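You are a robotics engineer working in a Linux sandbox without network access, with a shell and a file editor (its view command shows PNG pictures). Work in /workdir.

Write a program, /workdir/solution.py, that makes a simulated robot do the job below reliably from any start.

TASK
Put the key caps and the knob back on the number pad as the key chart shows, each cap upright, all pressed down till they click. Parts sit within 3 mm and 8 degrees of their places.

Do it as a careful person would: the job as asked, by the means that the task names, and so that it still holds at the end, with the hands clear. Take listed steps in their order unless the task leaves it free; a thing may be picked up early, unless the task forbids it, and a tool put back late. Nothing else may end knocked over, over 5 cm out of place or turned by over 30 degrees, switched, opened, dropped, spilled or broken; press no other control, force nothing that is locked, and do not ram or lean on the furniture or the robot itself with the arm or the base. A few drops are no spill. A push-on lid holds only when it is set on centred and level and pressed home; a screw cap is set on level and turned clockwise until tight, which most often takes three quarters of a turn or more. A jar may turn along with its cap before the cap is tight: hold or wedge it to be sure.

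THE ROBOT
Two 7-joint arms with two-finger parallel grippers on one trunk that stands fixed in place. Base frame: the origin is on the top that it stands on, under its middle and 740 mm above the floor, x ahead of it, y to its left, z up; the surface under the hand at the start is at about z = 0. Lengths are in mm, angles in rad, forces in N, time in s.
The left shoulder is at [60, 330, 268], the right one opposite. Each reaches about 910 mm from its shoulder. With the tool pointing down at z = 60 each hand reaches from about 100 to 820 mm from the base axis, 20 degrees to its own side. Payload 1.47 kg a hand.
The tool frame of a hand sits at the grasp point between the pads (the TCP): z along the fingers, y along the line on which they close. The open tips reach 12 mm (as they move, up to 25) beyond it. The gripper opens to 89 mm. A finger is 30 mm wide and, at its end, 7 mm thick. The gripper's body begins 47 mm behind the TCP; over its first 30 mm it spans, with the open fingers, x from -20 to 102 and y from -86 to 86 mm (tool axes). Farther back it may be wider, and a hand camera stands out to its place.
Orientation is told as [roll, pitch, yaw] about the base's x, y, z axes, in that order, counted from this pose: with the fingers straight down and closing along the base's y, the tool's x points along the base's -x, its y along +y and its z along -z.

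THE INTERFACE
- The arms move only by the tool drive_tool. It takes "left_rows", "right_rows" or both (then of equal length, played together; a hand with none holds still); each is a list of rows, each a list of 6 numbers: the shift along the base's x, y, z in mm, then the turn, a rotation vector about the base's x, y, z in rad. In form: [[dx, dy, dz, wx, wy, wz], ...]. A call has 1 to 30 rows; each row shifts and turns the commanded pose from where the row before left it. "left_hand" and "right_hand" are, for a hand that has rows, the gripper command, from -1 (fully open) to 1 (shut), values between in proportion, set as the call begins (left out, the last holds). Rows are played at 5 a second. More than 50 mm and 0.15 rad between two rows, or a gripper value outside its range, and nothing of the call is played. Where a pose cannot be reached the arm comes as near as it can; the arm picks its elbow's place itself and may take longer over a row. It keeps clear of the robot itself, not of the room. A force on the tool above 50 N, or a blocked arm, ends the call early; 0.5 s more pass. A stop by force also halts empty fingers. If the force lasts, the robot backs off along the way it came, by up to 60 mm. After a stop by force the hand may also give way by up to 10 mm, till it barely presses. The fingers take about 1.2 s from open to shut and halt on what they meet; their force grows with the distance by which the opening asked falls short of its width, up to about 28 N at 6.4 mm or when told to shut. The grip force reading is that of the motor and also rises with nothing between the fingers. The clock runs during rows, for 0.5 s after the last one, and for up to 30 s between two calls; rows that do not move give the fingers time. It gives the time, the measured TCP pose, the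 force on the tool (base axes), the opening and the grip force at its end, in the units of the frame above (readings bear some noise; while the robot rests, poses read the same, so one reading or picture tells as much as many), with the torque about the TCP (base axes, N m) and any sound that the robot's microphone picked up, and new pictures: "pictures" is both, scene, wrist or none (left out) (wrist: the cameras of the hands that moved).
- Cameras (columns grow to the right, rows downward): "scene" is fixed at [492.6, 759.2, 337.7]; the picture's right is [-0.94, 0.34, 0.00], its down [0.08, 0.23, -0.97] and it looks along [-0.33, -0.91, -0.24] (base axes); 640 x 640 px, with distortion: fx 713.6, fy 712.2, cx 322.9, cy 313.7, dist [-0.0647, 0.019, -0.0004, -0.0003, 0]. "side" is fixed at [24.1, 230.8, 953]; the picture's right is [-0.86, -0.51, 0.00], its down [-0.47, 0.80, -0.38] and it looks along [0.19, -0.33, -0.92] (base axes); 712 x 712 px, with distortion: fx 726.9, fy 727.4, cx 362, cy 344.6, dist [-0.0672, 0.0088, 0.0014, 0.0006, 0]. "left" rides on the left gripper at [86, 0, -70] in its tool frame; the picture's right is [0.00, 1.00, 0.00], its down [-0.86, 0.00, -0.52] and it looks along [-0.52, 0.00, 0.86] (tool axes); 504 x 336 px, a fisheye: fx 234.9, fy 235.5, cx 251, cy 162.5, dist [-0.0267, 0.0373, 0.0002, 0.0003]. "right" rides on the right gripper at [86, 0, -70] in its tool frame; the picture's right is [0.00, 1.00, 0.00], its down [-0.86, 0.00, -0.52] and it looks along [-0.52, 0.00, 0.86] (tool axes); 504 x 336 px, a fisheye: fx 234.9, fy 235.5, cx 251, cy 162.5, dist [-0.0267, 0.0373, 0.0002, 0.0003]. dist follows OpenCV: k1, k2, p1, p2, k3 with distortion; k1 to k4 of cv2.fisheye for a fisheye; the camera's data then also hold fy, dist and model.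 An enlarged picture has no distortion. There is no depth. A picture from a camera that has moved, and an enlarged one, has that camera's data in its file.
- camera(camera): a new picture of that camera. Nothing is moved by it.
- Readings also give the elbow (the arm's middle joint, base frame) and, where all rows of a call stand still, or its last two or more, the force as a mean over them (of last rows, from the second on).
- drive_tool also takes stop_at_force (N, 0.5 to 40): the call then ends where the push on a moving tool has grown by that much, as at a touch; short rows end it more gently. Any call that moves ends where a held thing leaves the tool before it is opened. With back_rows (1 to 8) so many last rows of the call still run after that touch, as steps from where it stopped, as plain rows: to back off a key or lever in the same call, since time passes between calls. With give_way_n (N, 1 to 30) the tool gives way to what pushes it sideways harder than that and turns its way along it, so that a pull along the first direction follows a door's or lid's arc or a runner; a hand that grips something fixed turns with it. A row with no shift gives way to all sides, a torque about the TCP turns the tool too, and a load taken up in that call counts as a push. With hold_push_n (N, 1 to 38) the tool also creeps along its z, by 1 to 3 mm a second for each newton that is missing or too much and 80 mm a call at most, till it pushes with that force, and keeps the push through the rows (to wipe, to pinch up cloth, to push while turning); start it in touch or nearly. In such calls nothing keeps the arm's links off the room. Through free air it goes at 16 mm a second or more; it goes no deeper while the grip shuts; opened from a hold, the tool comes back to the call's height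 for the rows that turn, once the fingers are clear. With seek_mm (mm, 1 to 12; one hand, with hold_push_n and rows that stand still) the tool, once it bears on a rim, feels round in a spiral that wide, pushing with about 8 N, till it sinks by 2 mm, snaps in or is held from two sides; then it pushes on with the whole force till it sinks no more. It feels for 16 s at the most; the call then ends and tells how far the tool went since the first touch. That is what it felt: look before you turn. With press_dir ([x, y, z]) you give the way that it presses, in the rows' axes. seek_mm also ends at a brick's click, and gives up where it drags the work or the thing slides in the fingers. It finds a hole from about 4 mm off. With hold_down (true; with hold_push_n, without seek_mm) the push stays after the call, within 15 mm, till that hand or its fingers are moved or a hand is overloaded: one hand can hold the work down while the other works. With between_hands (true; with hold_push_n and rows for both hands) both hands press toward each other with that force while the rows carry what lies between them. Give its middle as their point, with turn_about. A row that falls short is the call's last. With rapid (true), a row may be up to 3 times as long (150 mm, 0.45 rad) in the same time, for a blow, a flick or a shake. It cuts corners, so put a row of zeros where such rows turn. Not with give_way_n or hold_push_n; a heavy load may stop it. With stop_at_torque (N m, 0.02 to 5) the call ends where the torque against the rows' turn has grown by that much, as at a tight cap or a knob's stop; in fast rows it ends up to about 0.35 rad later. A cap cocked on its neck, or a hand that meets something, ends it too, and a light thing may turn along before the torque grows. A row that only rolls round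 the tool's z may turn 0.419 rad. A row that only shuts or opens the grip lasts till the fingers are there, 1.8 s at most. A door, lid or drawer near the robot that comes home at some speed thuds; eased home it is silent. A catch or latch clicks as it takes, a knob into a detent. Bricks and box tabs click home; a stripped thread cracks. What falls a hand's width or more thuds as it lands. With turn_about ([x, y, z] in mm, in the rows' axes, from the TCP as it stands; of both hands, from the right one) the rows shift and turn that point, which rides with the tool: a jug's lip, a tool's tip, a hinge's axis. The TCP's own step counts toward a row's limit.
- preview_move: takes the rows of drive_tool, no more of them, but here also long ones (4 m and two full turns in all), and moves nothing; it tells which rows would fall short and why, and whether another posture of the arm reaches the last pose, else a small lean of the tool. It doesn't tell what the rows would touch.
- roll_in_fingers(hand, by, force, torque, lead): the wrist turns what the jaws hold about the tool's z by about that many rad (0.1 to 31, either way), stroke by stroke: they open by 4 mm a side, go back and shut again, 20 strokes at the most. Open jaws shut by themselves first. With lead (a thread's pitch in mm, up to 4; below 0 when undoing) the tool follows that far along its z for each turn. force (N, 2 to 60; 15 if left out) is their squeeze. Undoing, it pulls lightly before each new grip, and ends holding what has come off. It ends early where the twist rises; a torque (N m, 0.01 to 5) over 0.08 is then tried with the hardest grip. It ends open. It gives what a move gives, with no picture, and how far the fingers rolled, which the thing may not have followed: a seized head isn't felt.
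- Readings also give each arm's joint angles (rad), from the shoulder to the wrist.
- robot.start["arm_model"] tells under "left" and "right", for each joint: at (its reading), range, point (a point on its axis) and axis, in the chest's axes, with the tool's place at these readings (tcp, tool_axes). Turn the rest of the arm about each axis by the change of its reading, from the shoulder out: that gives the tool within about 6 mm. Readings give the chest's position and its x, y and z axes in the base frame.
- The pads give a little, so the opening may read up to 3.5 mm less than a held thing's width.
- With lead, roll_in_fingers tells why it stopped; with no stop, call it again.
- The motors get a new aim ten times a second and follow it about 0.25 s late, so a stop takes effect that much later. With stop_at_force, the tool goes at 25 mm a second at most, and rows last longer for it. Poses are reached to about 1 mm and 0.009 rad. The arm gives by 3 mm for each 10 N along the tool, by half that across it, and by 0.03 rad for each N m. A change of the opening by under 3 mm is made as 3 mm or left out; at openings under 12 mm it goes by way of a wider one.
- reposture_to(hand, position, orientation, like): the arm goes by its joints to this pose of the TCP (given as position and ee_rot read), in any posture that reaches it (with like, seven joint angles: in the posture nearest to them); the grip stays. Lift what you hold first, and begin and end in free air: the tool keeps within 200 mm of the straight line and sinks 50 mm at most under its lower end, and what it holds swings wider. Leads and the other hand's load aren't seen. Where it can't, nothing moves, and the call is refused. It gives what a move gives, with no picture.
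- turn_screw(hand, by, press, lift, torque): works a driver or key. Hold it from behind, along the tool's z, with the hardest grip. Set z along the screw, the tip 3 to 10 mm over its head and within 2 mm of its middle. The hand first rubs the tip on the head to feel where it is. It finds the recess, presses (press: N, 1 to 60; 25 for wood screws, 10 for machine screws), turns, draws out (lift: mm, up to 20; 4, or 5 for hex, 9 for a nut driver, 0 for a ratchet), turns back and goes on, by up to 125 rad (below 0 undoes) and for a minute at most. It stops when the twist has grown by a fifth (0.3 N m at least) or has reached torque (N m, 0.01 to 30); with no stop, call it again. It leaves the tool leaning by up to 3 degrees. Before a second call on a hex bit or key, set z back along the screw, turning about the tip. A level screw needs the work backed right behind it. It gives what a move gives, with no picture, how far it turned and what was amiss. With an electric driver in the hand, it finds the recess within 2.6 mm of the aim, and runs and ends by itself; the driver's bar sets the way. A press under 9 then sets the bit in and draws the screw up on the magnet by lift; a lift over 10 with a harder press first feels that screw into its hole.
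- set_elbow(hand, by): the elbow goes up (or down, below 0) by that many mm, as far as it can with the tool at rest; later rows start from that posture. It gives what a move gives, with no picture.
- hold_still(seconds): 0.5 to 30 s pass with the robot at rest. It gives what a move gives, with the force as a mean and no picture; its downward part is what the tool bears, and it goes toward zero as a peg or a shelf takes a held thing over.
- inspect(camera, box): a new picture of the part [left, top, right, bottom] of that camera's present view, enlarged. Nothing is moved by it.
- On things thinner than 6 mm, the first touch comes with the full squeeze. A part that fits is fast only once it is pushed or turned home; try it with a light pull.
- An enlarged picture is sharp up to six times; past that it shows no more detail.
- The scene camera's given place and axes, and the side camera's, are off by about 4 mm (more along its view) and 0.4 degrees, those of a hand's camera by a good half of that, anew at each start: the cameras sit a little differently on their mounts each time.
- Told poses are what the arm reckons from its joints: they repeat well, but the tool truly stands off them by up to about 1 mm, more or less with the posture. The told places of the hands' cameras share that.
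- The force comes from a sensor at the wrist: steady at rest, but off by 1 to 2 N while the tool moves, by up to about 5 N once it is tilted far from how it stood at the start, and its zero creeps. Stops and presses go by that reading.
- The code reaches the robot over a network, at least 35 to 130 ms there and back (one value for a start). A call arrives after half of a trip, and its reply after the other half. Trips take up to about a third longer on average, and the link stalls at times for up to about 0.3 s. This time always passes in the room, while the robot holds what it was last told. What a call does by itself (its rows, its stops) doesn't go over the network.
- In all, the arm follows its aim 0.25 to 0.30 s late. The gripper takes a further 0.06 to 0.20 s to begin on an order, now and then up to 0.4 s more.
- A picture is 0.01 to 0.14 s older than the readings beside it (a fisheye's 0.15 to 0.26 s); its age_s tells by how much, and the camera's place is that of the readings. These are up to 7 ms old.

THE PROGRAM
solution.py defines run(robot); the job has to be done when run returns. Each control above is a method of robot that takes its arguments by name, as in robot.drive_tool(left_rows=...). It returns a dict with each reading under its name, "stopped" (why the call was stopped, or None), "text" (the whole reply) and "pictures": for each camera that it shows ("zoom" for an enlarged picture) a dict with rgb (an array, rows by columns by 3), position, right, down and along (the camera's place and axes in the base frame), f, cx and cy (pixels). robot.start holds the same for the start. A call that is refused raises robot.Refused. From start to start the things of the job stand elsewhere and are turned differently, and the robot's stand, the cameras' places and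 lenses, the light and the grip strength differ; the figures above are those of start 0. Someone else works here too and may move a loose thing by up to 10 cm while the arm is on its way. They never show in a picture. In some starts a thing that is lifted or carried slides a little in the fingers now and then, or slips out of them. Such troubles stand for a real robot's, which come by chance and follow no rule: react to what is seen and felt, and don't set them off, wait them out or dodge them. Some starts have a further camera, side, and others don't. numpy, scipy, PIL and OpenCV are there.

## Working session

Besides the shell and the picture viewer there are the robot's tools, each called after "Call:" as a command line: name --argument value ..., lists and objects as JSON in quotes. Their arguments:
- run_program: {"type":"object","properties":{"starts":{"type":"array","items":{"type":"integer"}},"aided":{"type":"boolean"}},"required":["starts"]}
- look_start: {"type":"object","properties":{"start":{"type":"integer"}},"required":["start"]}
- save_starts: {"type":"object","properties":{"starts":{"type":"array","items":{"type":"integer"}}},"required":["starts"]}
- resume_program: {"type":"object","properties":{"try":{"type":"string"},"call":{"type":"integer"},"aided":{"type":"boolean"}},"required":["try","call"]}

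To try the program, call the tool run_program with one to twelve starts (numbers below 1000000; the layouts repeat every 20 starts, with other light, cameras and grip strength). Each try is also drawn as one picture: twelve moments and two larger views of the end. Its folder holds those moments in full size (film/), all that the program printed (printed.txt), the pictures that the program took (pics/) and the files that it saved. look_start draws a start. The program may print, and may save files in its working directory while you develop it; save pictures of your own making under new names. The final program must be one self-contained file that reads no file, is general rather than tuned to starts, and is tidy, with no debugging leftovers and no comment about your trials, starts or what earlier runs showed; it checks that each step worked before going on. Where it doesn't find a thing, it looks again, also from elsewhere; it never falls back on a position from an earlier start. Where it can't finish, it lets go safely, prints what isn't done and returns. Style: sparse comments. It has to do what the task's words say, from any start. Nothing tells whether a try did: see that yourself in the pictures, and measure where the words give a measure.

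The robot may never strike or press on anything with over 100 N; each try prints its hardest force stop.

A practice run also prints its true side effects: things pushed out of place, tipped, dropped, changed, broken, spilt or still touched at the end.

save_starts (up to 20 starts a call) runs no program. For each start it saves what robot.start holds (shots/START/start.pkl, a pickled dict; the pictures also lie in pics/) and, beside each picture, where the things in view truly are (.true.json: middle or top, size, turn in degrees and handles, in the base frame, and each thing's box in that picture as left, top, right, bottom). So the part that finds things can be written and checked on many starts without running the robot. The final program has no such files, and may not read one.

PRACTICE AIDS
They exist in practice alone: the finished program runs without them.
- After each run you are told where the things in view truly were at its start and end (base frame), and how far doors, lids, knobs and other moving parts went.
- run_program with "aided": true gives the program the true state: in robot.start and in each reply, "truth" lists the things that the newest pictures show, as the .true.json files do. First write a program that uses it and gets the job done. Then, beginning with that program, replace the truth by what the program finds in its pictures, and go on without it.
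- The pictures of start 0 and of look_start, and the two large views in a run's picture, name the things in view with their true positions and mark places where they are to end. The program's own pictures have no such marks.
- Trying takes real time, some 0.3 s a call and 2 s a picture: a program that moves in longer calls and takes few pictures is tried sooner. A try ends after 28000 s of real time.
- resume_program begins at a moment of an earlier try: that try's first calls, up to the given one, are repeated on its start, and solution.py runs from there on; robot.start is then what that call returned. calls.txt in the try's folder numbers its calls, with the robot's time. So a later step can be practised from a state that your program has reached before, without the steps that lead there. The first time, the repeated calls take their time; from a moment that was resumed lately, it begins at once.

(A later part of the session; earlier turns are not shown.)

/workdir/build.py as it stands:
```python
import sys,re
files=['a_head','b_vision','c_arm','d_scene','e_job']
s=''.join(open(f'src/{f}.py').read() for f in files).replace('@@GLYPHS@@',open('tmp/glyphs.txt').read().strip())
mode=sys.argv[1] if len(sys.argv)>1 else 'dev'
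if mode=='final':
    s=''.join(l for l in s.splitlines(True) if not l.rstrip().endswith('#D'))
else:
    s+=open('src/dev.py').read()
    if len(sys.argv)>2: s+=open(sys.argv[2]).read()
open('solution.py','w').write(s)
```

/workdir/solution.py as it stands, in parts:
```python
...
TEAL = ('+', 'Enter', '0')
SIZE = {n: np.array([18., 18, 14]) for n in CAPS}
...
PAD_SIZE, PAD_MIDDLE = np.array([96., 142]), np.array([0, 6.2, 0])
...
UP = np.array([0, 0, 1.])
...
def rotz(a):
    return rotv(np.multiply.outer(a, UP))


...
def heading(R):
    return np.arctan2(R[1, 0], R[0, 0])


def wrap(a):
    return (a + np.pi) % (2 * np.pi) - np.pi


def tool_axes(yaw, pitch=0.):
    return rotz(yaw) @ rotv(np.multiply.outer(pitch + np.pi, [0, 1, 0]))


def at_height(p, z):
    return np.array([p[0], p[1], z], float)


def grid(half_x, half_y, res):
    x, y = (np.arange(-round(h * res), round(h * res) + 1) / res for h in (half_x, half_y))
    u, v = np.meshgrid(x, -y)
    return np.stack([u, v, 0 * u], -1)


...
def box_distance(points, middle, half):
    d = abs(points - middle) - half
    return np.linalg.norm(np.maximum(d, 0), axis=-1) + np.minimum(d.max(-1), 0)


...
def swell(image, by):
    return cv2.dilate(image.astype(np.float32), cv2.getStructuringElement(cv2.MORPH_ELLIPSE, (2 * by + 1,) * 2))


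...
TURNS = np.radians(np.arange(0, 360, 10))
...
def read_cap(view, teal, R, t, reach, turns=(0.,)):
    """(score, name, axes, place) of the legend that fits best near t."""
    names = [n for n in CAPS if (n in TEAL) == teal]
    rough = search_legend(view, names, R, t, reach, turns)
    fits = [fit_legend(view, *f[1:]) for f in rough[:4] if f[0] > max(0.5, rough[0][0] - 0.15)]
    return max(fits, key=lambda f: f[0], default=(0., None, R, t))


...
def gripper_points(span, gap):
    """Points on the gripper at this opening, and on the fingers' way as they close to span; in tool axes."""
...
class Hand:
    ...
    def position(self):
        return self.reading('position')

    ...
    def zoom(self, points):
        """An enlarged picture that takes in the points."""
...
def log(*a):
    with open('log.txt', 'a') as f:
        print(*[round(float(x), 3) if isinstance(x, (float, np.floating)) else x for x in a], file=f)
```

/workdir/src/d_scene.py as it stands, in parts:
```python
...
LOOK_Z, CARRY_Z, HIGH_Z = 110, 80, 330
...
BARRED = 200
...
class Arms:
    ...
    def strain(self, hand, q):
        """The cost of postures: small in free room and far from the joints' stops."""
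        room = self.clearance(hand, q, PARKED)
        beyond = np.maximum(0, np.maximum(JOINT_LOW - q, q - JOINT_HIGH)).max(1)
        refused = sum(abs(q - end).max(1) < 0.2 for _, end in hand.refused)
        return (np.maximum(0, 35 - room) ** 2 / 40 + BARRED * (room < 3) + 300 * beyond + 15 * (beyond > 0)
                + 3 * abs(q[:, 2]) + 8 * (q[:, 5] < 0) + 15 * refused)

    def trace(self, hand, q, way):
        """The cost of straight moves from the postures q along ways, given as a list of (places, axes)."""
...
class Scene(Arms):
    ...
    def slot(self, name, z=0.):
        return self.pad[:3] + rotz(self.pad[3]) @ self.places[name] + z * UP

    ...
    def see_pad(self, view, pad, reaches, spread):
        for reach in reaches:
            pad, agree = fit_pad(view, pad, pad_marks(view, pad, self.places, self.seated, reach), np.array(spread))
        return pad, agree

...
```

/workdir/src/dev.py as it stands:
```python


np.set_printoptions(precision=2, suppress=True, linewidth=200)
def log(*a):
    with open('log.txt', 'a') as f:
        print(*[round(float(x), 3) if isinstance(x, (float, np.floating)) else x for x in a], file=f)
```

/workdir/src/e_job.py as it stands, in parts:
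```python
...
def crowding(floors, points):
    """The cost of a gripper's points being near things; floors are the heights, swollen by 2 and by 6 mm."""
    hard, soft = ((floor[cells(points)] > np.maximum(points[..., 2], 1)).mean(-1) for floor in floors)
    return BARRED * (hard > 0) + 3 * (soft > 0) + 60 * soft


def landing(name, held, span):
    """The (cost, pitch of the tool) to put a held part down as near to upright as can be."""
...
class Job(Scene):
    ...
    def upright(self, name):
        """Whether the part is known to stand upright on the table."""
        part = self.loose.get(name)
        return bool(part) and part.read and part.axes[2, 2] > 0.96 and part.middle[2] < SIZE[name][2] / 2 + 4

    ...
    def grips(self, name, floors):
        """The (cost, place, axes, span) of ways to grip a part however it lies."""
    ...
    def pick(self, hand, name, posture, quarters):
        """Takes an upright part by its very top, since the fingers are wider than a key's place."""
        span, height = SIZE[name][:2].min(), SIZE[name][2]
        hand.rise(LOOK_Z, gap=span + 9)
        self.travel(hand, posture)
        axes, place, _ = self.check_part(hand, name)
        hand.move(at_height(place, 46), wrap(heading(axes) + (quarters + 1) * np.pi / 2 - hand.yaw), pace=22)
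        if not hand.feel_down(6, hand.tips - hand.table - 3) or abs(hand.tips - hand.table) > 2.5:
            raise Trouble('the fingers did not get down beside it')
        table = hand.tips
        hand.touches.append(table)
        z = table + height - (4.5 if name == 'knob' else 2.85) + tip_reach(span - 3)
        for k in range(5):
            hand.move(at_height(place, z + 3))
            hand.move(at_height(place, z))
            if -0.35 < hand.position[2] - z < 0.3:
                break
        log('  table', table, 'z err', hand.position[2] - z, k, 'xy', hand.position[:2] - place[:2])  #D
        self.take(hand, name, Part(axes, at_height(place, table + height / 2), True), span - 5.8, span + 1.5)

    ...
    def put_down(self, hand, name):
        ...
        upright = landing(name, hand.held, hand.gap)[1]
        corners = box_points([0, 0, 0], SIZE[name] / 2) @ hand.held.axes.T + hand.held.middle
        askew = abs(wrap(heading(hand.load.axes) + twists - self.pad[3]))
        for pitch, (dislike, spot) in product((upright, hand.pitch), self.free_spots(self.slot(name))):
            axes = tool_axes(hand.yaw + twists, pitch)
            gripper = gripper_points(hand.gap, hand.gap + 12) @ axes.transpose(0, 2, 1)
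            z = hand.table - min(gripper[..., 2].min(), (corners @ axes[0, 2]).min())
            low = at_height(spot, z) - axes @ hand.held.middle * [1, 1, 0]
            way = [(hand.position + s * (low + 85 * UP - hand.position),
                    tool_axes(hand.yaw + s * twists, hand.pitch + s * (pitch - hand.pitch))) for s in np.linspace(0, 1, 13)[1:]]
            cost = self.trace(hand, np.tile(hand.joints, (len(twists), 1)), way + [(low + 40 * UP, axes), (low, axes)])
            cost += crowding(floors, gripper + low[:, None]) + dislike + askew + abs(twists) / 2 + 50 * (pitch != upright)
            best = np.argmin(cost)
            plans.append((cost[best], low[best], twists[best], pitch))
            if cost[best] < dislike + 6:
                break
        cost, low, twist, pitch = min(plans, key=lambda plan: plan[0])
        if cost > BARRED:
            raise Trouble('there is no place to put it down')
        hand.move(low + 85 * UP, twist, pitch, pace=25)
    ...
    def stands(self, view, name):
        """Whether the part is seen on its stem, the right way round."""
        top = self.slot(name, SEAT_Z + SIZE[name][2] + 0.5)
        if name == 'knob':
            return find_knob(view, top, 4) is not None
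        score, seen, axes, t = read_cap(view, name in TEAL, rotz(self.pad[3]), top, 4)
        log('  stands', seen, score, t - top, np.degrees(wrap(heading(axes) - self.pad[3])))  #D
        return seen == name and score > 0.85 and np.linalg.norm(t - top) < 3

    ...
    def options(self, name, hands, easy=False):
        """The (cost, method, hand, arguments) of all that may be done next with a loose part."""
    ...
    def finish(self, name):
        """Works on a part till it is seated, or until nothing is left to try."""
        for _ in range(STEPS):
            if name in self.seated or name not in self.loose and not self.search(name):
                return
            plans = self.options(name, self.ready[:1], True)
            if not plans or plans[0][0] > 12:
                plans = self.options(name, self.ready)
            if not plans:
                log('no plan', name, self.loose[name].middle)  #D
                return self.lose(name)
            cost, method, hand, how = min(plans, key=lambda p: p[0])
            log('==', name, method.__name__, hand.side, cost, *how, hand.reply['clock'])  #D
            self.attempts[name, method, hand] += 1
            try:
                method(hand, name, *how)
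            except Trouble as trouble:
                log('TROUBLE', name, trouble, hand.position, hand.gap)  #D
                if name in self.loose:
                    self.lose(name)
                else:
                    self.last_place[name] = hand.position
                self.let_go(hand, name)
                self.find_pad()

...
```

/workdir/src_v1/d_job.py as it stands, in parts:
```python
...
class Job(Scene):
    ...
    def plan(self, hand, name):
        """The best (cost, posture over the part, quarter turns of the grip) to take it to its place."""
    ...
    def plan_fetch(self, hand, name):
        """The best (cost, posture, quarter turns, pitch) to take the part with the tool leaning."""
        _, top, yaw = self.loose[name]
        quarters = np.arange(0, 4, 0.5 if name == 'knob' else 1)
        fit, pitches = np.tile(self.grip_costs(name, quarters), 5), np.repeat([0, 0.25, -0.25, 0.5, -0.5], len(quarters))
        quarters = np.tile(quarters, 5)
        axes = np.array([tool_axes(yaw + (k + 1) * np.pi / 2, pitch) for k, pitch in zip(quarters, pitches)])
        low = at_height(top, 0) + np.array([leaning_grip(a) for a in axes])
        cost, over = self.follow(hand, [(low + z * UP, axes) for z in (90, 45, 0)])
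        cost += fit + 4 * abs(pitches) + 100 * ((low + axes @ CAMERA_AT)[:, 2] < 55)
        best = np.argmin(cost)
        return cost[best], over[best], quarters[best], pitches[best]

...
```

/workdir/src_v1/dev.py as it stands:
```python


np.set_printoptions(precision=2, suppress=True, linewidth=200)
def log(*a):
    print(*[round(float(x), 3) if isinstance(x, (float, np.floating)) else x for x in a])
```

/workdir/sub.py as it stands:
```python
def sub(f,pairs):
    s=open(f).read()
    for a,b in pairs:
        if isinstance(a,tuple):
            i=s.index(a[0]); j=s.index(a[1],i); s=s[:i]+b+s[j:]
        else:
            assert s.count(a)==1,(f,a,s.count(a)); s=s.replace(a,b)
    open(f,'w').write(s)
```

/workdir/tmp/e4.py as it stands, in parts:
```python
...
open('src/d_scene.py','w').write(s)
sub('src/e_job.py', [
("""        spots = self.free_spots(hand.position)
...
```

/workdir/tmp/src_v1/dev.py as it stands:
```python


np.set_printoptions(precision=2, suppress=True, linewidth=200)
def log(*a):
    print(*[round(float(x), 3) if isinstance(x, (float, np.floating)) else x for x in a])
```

```bash
cd /workdir && tail -25 src/c_arm.py; sed -n 1,135p src/d_scene.py
```

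```text
            self.refused.append((start, q))
            return False
        self.trail.append(start)
        if abs(self.joints - q).max() > 0.45 and q is not PARKED:  #D
            log('   reposture off', q, self.joints)  #D
        if stopped or np.linalg.norm(self.position - p) > 10:
            raise Trouble(stopped or 'the arm fell short')
        return True

    def look(self):
        return View(self.robot.camera(camera=self.side)['pictures'][self.side], self.offset, self.wood)

    def zoom(self, points):
        """An enlarged picture that takes in the points."""
        right, down, along = (self.axes @ CAMERA_AXES).T
        lens = View(dict(self.robot.start['pictures'][self.side], right=right, down=down, along=along,
                         position=self.position + self.axes @ CAMERA_AT), self.offset)
        u = lens.project(np.reshape(points, (-1, 3)))
        size = np.array(lens.rgb.shape[1::-1])
        half = int(np.clip(np.ptp(u, axis=0).max() / 2 + 1, 42, size.min() // 2))
        middle = np.clip(np.round((u.min(0) + u.max(0)) / 2), half, size - half)
        box = [int(b) for b in np.r_[middle - half, middle + half]]
        return View(self.robot.inspect(camera=self.side, box=box)['pictures']['zoom'], self.offset, self.wood)


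# ---------------------------------------------------------------- keeping clear

LOOK_Z, CARRY_Z, HIGH_Z = 110, 80, 330
TRUNK_POLE = np.linspace([0, 0, 110], [-110, 0, 790], 25)
PARKED = np.array([1.8, 0, -1.9, 0.95, 0, 2.19, -1.5])
YAWS = np.arange(16) * np.pi / 8
BARRED = 200
GUARD = 12  # the robot won't bring its own links close together


class Arms:
    """Chooses postures and ways that miss the room, the chart and the robot itself."""

    def __init__(self, robot):
        self.hands = [Hand(robot, 'left'), Hand(robot, 'right')]
        self.active = None
        wall = find_wall(View(robot.start['pictures']['right'], wood=self.hands[1].wood))
        self.room = np.array([[-350, wall], [700, 700]])
        self.chart = np.array([385, 0, -np.pi / 2, CARD_LEAN, 0])
        self.chart_span = -900, 900

    def other(self, hand):
        return self.hands[1 - self.hands.index(hand)]

    @property
    def ready(self):
        """Both hands, the one at work first."""
        return [self.active, self.other(self.active)]

    def chart_distance(self, points):
        along, behind, z = np.moveaxis((points - at_height(self.chart, 0)) @ rotz(self.chart[2]), -1, 0)
        c, s = np.cos(CARD_LEAN), np.sin(CARD_LEAN)
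        return np.max([z * s - behind * c, z - CARD_HIGH * c, self.chart_span[0] - along,
                       along - self.chart_span[1]], axis=0)

    def clearance(self, hand, q, other_q):
        model, other = hand.model, self.other(hand).model
        balls = model.spheres(q)
        moving, far, near = model.link > 1, model.link > 4, model.link < 3
        p, link = balls[:, moving], model.link[moving]
        rest = np.r_[other.spheres(other_q[None])[0], TRUNK_POLE]
        sizes = np.r_[other.radius + GUARD, np.full(len(TRUNK_POLE), 25)]
        walls = np.minimum(p[..., :2] - self.room[0], self.room[1] - p[..., :2]).min(-1) - 20 * (link > 5)
        foot = np.maximum(np.linalg.norm(p[..., :2], axis=-1) - 50, p[..., 2] - 90)
        room = np.min([walls, self.chart_distance(p), foot, box_distance(p, [-10, 0, 95], [77, 28, 13]),
                       np.where(link < 7, p[..., 2] - 15, np.inf),
                       (cdist(p.reshape(-1, 3), rest) - sizes).min(-1).reshape(foot.shape)], axis=0)
        own = np.linalg.norm(balls[:, far, None] - balls[:, None, near], axis=-1) - model.radius[near] - GUARD
        return np.minimum((room - model.radius[moving]).min(1), (own.min(-1) - model.radius[far]).min(1))

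    def strain(self, hand, q):
        """The cost of postures: small in free room and far from the joints' stops."""
        room = self.clearance(hand, q, PARKED)
        beyond = np.maximum(0, np.maximum(JOINT_LOW - q, q - JOINT_HIGH)).max(1)
        refused = sum(abs(q - end).max(1) < 0.2 for _, end in hand.refused)
        return (np.maximum(0, 35 - room) ** 2 / 40 + BARRED * (room < 3) + 300 * beyond + 15 * (beyond > 0)
                + 3 * abs(q[:, 2]) + 8 * (q[:, 5] < 0) + 15 * refused)

    def trace(self, hand, q, way):
        """The cost of straight moves from the postures q along ways, given as a list of (places, axes)."""
        cost = np.zeros(len(q))
        for p, axes in way:
            q = hand.model.step(hand.model.step(q, p, axes), p, axes)
            short = np.linalg.norm(hand.model.pose(q)[0] - p, axis=1) > 3
            cost = np.maximum(cost, self.strain(hand, q) + BARRED * short)
        return cost

    def follow(self, hand, way):
        """The cost of each of the ways, and the best posture to begin it in."""
        count, swivels = len(way[0][1]), (0, 0.45, -0.45, 0.9, -0.9)
        way = [(np.tile(np.broadcast_to(p, (count, 3)), (5, 1)), np.tile(axes, (5, 1, 1))) for p, axes in way]
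        first, reached = hand.model.solve(*way[0], np.repeat(swivels, count))
        cost = np.maximum(self.strain(hand, first) + BARRED * ~reached, self.trace(hand, first, way[1:])).reshape(5, count)
        return cost.min(0), first.reshape(5, count, 7)[cost.argmin(0), range(count)]

    def posture(self, hand, places, axes, dislike=0):
        """The easiest posture for any of the poses, and its cost."""
        cost, q = self.follow(hand, [(places, axes)])
        cost += dislike + 0.3 * abs(q[:, 6] - hand.joints[6])
        return q[np.argmin(cost)], cost.min()

    def legs(self, hand, postures):
        """The cost of going by the joints from each of the postures to each other one."""
        other_q, costs = self.other(hand).joints, np.zeros((len(postures),) * 2)
        a, b = np.triu_indices(len(postures), 1)
        ends = self.clearance(hand, postures, other_q)
        enough = room = np.minimum(15, np.minimum(ends[a], ends[b]) - 3)
        for q in np.linspace(postures[a], postures[b], 16)[1:-1]:
            room = np.min([room, self.clearance(hand, q, other_q), hand.model.pose(q)[0][:, 2] - 65], axis=0)
        cost = 1 + 0.1 * abs(postures[a] - postures[b]).sum(1) + (enough - room) / 2
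        costs[a, b] = costs[b, a] = np.where(room < np.minimum(enough, 0), np.inf, cost)
        for start, end in hand.refused:
            costs[np.ix_(abs(postures - start).max(1) < 0.2, abs(postures - end).max(1) < 0.2)] = np.inf
        return costs

    def route(self, hand, goal):
        """The postures that lead to goal through free room, if there are any."""
        stops = np.array([hand.joints, goal])
        if self.legs(hand, stops)[0, 1] < 2.5:
            return [goal]
        places, axes = hand.model.pose(stops)
        places[:, 2] = places[:, 2].clip(HIGH_Z)
        hubs = np.repeat([[270, hand.model.base[1] / 10, HIGH_Z], [300, 0.7 * hand.model.base[1], HIGH_Z + 50]], 4, axis=0)
        cost, high = self.follow(hand, [(np.r_[places, hubs], np.r_[axes, tool_axes(np.tile(YAWS[2::4], 2))])])
        stops = np.array([*stops, *high[cost < 40], *hand.trail[-6:]])
        before, route = dijkstra(self.legs(hand, stops), indices=0, return_predecessors=True)[1], [1]
        while before[route[0]] > 0:
            route.insert(0, before[route[0]])
        log('   route', route, before[1])  #D
        return list(stops[route]) if before[1] >= 0 else []

    def travel(self, hand, goal):
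        """Takes the hand to a posture."""
        hand.rise(LOOK_Z)
        for _ in range(4):
            route = self.route(hand, goal)
            if not route:
                break
            if all(map(hand.reposture, route)):
                return
        hand.refused.append((hand.joints, goal))
        raise Trouble('there is no free way for the arm')

    def use(self, hand):
        """Parks the other arm."""
        if self.active is not hand:
            self.travel(self.other(hand), PARKED)
            self.active = hand

    def aim(self, hands, eyes, targets, pitch=0., yaws=YAWS):
        """Brings a hand's camera to the first of the eyes that it gets to with the targets in view."""
        axes = tool_axes(yaws, pitch)
        for eye, hand in product(eyes, hands):
            x, y, z = np.moveaxis((np.reshape(targets, (-1, 3)) - eye) @ axes, -1, 0)
            hidden = ((x > 0.1 * z) | (-x > 0.82 * z) | (abs(y) > 1.3 * z)).mean(1)
```

```bash
cd /workdir && python3 build.py final && awk 'length>120{print FILENAME": "FNR": "length}' solution.py; grep -n "log(" solution.py; python3 -m pyflakes solution.py 2>&1 | head; python3 build.py; ls runs
```

```text
solution.py: 832: 123
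solution.py: 862: 123
solution.py: 938: 122
solution.py: 1010: 121
solution.py: 1032: 128
solution.py: 1051: 121
solution.py: 1217: 121
solution.py: 1224: 125
solution.py: 1245: 123
solution.py: 1246: 122
solution.py: 1328: 128
solution.py: 1330: 122
solution.py: 1429: 128
solution.py: 1498: 133
193:        logs = np.log(rgb + 3)
364:        slope = np.hypot(*np.gradient(np.log(rgb.mean(-1) + 6))) * res
python3.13: No module named pyflakes
002_start13
003_start0
004_start0
005_start0
006_start0
007_start0
008_start0
009_start0
010_start0
011_start0
012_start0
013_start0
014_start1
014_start2
014_start3
014_start4
014_start5
014_start6
015_start2
015_start3
015_start5
015_start6
016_start12
016_start14
016_start17
016_start7
016_start8
016_start9
017_start0
017_start4
017_start5
017_start8
018_start21
018_start23
018_start30
018_start31
018_start35
018_start36
018_start38
018_start39
019_start31
020_start31
021_start31
022_start11
022_start18
022_start20
022_start25
022_start27
022_start32
```

```bash
cd /workdir && python3 build.py final && awk 'length>120{print FNR": "$0}' solution.py; python3 - <<'E'
import ast,re
s=open('/workdir/solution.py').read()
t=ast.parse(s)
names={}
for n in ast.walk(t):
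    if isinstance(n,(ast.FunctionDef,ast.ClassDef)): names[n.name]=1
    if isinstance(n,ast.Name) and isinstance(n.ctx,ast.Store): names[n.id]=1
    if isinstance(n,ast.Attribute) and isinstance(n.ctx,ast.Store): names[n.attr]=1
    if isinstance(n,ast.alias): names[n.asname or n.name]=1
for k in names:
    if len(re.findall(r'\b'+k+r'\b',s))<2: print('once',k)
for f in ast.walk(t):
    if isinstance(f,ast.FunctionDef):
        st={n.id for n in ast.walk(f) if isinstance(n,ast.Name) and isinstance(n.ctx,ast.Store)}|{a.arg for a in f.args.args}
        ld={n.id for n in ast.walk(f) if isinstance(n,ast.Name) and isinstance(n.ctx,ast.Load)}
        if st-ld-{'_','self'}: print(f.name,st-ld-{'_','self'})
E
sed -n 30,45p solution.py | cut -c1-130; grep -c . solution.py
```

```text
832:         cost = np.maximum(self.strain(hand, first) + BARRED * ~reached, self.trace(hand, first, way[1:])).reshape(5, count)
862:         hubs = np.repeat([[270, hand.model.base[1] / 10, HIGH_Z], [300, 0.7 * hand.model.base[1], HIGH_Z + 50]], 4, axis=0)
938:         return self.pad is not None and box_distance(((t - self.pad_middle) @ rotz(self.pad[3]))[:2], 0, PAD_SIZE / 2) < 0
1010:             score, name, R, top = read_cap(hand.zoom(grid(25, 25, 1 / 25) + t), colour == 'teal', np.eye(3), t, 9, TURNS)
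1032:         strange = cv2.morphologyEx((self.foreign & (swell(known, 10) == 0)).astype(np.float32), cv2.MORPH_OPEN, np.ones((3, 3)))
1051:         fits = [self.see_pad(view, np.r_[at_height(outline[0], table) - rotz(a) @ PAD_MIDDLE, wrap(a)], (9, 5), (3, 0.1))
1217:         quarters = np.array([k for k in np.arange(0, 4, 0.5 if name == 'knob' else 1) if SIZE[name][int(k) % 2] == span])
1224:         cost += crowding(floors, gripper_points(span, span + 9) @ tool_axes(first).transpose(0, 2, 1) + at_height(place, 25))
1245:                 cost = np.interp(hold, [0.05, 0.15, 0.25, 0.4, 0.7], [BARRED, 70, 35, 12, 0]) + 30 * askew + 2 * abs(pitch)
1246:                 grips.append((cost + crowding(floors, gripper + place) + landing(name, held, span)[0], place, axes, span))
1328:                     tool_axes(hand.yaw + s * twists, hand.pitch + s * (pitch - hand.pitch))) for s in np.linspace(0, 1, 13)[1:]]
1330:             cost += crowding(floors, gripper + low[:, None]) + dislike + askew + abs(twists) / 2 + 50 * (pitch != upright)
1429:         view = hand.zoom([grid(38, 38, 1 / 38) + p for p in (self.slot(name, 25), (self.slot(name, 50) + self.pad_middle) / 2)])
1498:             if self.upright(name) and any(plan[0] < 12 + 3 * (hand is not self.active) for plan in self.options(name, [hand], True)):
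once run
pick {'k'}
stands {'axes'}
finish {'cost'}
TAPER = 1.7
PLATE_Z, HOUSING_Z, SEAT_Z, STEM_Z, STEM_TIP_Z, SHAFT_TIP_Z = 14, 17, 18.1, 19.8, 22.1, 29
CARD_LEFT, CARD_RIGHT, CARD_HIGH, CARD_LEAN = -109, 313, 300, 0.525
DIAGRAM_UP, DIAGRAM_SCALE = 137, 1.947

# The lettering of CAPS: 26 x 36 pixels each, 3 pixels a mm, 8 grey levels.
GLYPHS = """
c-rk-iFWHa2sHxa|NrA*k!588Jef>R-)nT*o;10!5MoE#w!e13F=9yT$G{k~@11RAnBJC&TWj#}QZOeajdfDeH&9=3d%ys91
R$kM$V3nv40@Ps2*%&jCDJbcZ{!bBnr$%1a|CZhK;Q9}=E)zSN4_HT2&Ua&R_-;VzVqXAVBxuQ6*e|{kPdnXZ8Z5*i1NRvY!
kF&gaRKj0}1KuALz?te*llsoE$<pD8sgW$1fg@+0=<MecxS6dWtc*Q%o}{Yx)aKBpHx~xOHT94C}M>4|NhzMG|#$J?%|??l7
V_rZ2P)nQxnrefJ!hsLRvw#K?Si7<j<Qn>;XP7M@~6b)5`1Cr>eAkz@s;mMn`I7$$w&H4IKo2eB*q0${%L6~tF$cY29<@V;Z
^@x+8yR#06-H5XpMklN{*WV%4|g=O`3EbFr*ziTJ>!m{X>3XcRqf0ox@gV7)`1wMD&W2GmMQ!F%WdInO=^hA5W%L#HwM3917
1{t89LIx;@xExke-)hVeP9`9OFlV5#Xh=YlFEI#CzJwtC;NS~zxL>s72XsNkzP|N4-an9T1_t(f9sGY{G|gVdSL*+i(o9mIp
}r1oi9b08zKGe{tSg|_L5i3{Ej~dJnbeQLI*wc&eG*H(gJ8Zu@Lq;wS0BSQH5G4kQB|P%rm4(-U*PeTmA`@Ht<fxeeM(sidR
#|int*0?FJuzgr>vF82z10+5Qnr217mj6{C4|Kn07N4=K_}LhKGe@RoGA%0gsqAmNPueT@Mvr7sl8c#S(kV!!QRKIuWW6EHi
MhVOKHLTpQo+dyCdJ*B+@EE#4v&)(d>ru*3qTPpN99rXoOEROc*bo>ll*3=PsP*NZ?SWrRkt#hcm*6zcM#gFV`>Qy?Jp2zRp
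1302
```

```bash
cd /workdir && cp -r src src_v2 && python3 - <<'E'
from sub import sub
sub('src/d_scene.py',[
("""        cost = np.maximum(self.strain(hand, first) + BARRED * ~reached, self.trace(hand, first, way[1:])).reshape(5, count)
""","""        cost = np.maximum(self.strain(hand, first) + BARRED * ~reached, self.trace(hand, first, way[1:]))
        cost = cost.reshape(5, count)
"""),
("""        hubs = np.repeat([[270, hand.model.base[1] / 10, HIGH_Z], [300, 0.7 * hand.model.base[1], HIGH_Z + 50]], 4, axis=0)
""","""        side = hand.model.base[1]
        hubs = np.repeat([[270, side / 10, HIGH_Z], [300, 0.7 * side, HIGH_Z + 50]], 4, axis=0)
"""),
("""        return self.pad is not None and box_distance(((t - self.pad_middle) @ rotz(self.pad[3]))[:2], 0, PAD_SIZE / 2) < 0
""","""        return self.pad is not None and all(abs((t - self.pad_middle) @ rotz(self.pad[3]))[:2] < PAD_SIZE / 2)
"""),
("""            score, name, R, top = read_cap(hand.zoom(grid(25, 25, 1 / 25) + t), colour == 'teal', np.eye(3), t, 9, TURNS)
""","""            close = hand.zoom(grid(25, 25, 1 / 25) + t)
            score, name, R, top = read_cap(close, colour == 'teal', np.eye(3), t, 9, TURNS)
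"""),
("""        strange = cv2.morphologyEx((self.foreign & (swell(known, 10) == 0)).astype(np.float32), cv2.MORPH_OPEN, np.ones((3, 3)))
""","""        strange = (self.foreign & (swell(known, 10) == 0)).astype(np.float32)
        strange = cv2.morphologyEx(strange, cv2.MORPH_OPEN, np.ones((3, 3)))
"""),
("""        fits = [self.see_pad(view, np.r_[at_height(outline[0], table) - rotz(a) @ PAD_MIDDLE, wrap(a)], (9, 5), (3, 0.1))
                for a in (outline[1], outline[1] + np.pi)]
""","""        middle, yaw = at_height(outline[0], table), outline[1]
        fits = [self.see_pad(view, np.r_[middle - rotz(a) @ PAD_MIDDLE, wrap(a)], (9, 5), (3, 0.1))
                for a in (yaw, yaw + np.pi)]
"""),
])
sub('src/e_job.py',[
("""        quarters = np.array([k for k in np.arange(0, 4, 0.5 if name == 'knob' else 1) if SIZE[name][int(k) % 2] == span])
""","""        quarters = np.arange(0, 4, 0.5 if name == 'knob' else 1)
        quarters = quarters[SIZE[name][quarters.astype(int) % 2] == span]
"""),
("""        cost += crowding(floors, gripper_points(span, span + 9) @ tool_axes(first).transpose(0, 2, 1) + at_height(place, 25))
""","""        gripper = gripper_points(span, span + 9) @ tool_axes(first).transpose(0, 2, 1)
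        cost += crowding(floors, gripper + at_height(place, 25))
"""),
("""                cost = np.interp(hold, [0.05, 0.15, 0.25, 0.4, 0.7], [BARRED, 70, 35, 12, 0]) + 30 * askew + 2 * abs(pitch)
                grips.append((cost + crowding(floors, gripper + place) + landing(name, held, span)[0], place, axes, span))
""","""                cost = np.interp(hold, [0.05, 0.15, 0.25, 0.4, 0.7], [BARRED, 70, 35, 12, 0])
                cost += 30 * askew + 2 * abs(pitch) + crowding(floors, gripper + place) + landing(name, held, span)[0]
                grips.append((cost, place, axes, span))
"""),
("""            way = [(hand.position + s * (low + 85 * UP - hand.position),
                    tool_axes(hand.yaw + s * twists, hand.pitch + s * (pitch - hand.pitch))) for s in np.linspace(0, 1, 13)[1:]]
""","""            way = [(hand.position + s * (low + 85 * UP - hand.position),
                    tool_axes(hand.yaw + s * twists, hand.pitch + s * (pitch - hand.pitch)))
                   for s in np.linspace(0, 1, 13)[1:]]
"""),
("""            cost += crowding(floors, gripper + low[:, None]) + dislike + askew + abs(twists) / 2 + 50 * (pitch != upright)
""","""            cost += crowding(floors, gripper + low[:, None]) + dislike + askew + abs(twists) / 2
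            cost += 50 * (pitch != upright)
"""),
("""        view = hand.zoom([grid(38, 38, 1 / 38) + p for p in (self.slot(name, 25), (self.slot(name, 50) + self.pad_middle) / 2)])
""","""        inward = (self.slot(name, 50) + self.pad_middle) / 2
        view = hand.zoom([grid(38, 38, 1 / 38) + p for p in (self.slot(name, 25), inward)])
"""),
("""            if self.upright(name) and any(plan[0] < 12 + 3 * (hand is not self.active) for plan in self.options(name, [hand], True)):
                return name
""","""            plans = self.options(name, [hand], True) if self.upright(name) else []
            if any(plan[0] < 12 + 3 * (hand is not self.active) for plan in plans):
                return name
"""),
("        for k in range(5):\n","        for _ in range(5):\n"),
("hand.position[2] - z, k, 'xy'","hand.position[2] - z, _, 'xy'"),
("""        score, seen, axes, t = read_cap(view, name in TEAL, rotz(self.pad[3]), top, 4)
        log('  stands', seen, score, t - top, np.degrees(wrap(heading(axes) - self.pad[3])))  #D
""","""        score, seen, _, t = read_cap(view, name in TEAL, rotz(self.pad[3]), top, 4)
        log('  stands', seen, score, t - top, np.degrees(wrap(heading(_) - self.pad[3])))  #D
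"""),
("            cost, method, hand, how = min(plans, key=lambda p: p[0])\n","            _, method, hand, how = min(plans, key=lambda p: p[0])\n"),
("hand.side, cost, *how,","hand.side, _, *how,"),
])
E
python3 build.py final && awk 'length>120{print FNR": "$0}' solution.py; python3 -c "import solution"; python3 build.py; cat tmp/t8.py | head -60
```

```text
from droplib import *
import time
for s in range(20):
    job,things=job_of(s)
    small=[n for n in CAPS if n not in TEAL]
    for t in things.values():
        c=np.array(t['centre']); yaw=np.radians(t['yaw'])
        if t['name']=='number pad': job.pad=np.r_[at_height(c,0)-rotz(yaw)@PAD_MIDDLE,yaw]
        elif t['name']=='volume knob': job.loose['knob']=Part(np.eye(3),c,True)
        elif t['name']=='long key cap': job.loose['+']=Part(rotz(yaw),c,True)
        elif t['name']=='key cap': job.loose[small.pop(0)]=Part(rotz(yaw),c,True)
    out=[];t0=time.time()
    for n in job.loose:
        c=[p[0] for p in job.options(n,job.hands,True)]
        if min(c,default=99)>15:
            out.append(f"{n}@{job.loose[n].middle[:2].astype(int)}:"+','.join(f"{p[1].__name__[0]}{p[2].side[0]}{p[0]:.0f}" for p in job.options(n,job.hands)))
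    print(s,'wall',job.room[0,1],'park',job.clearance(job.hands[1],PARKED[None],PARKED).round(),' '.join(out),round(time.time()-t0,1))
```

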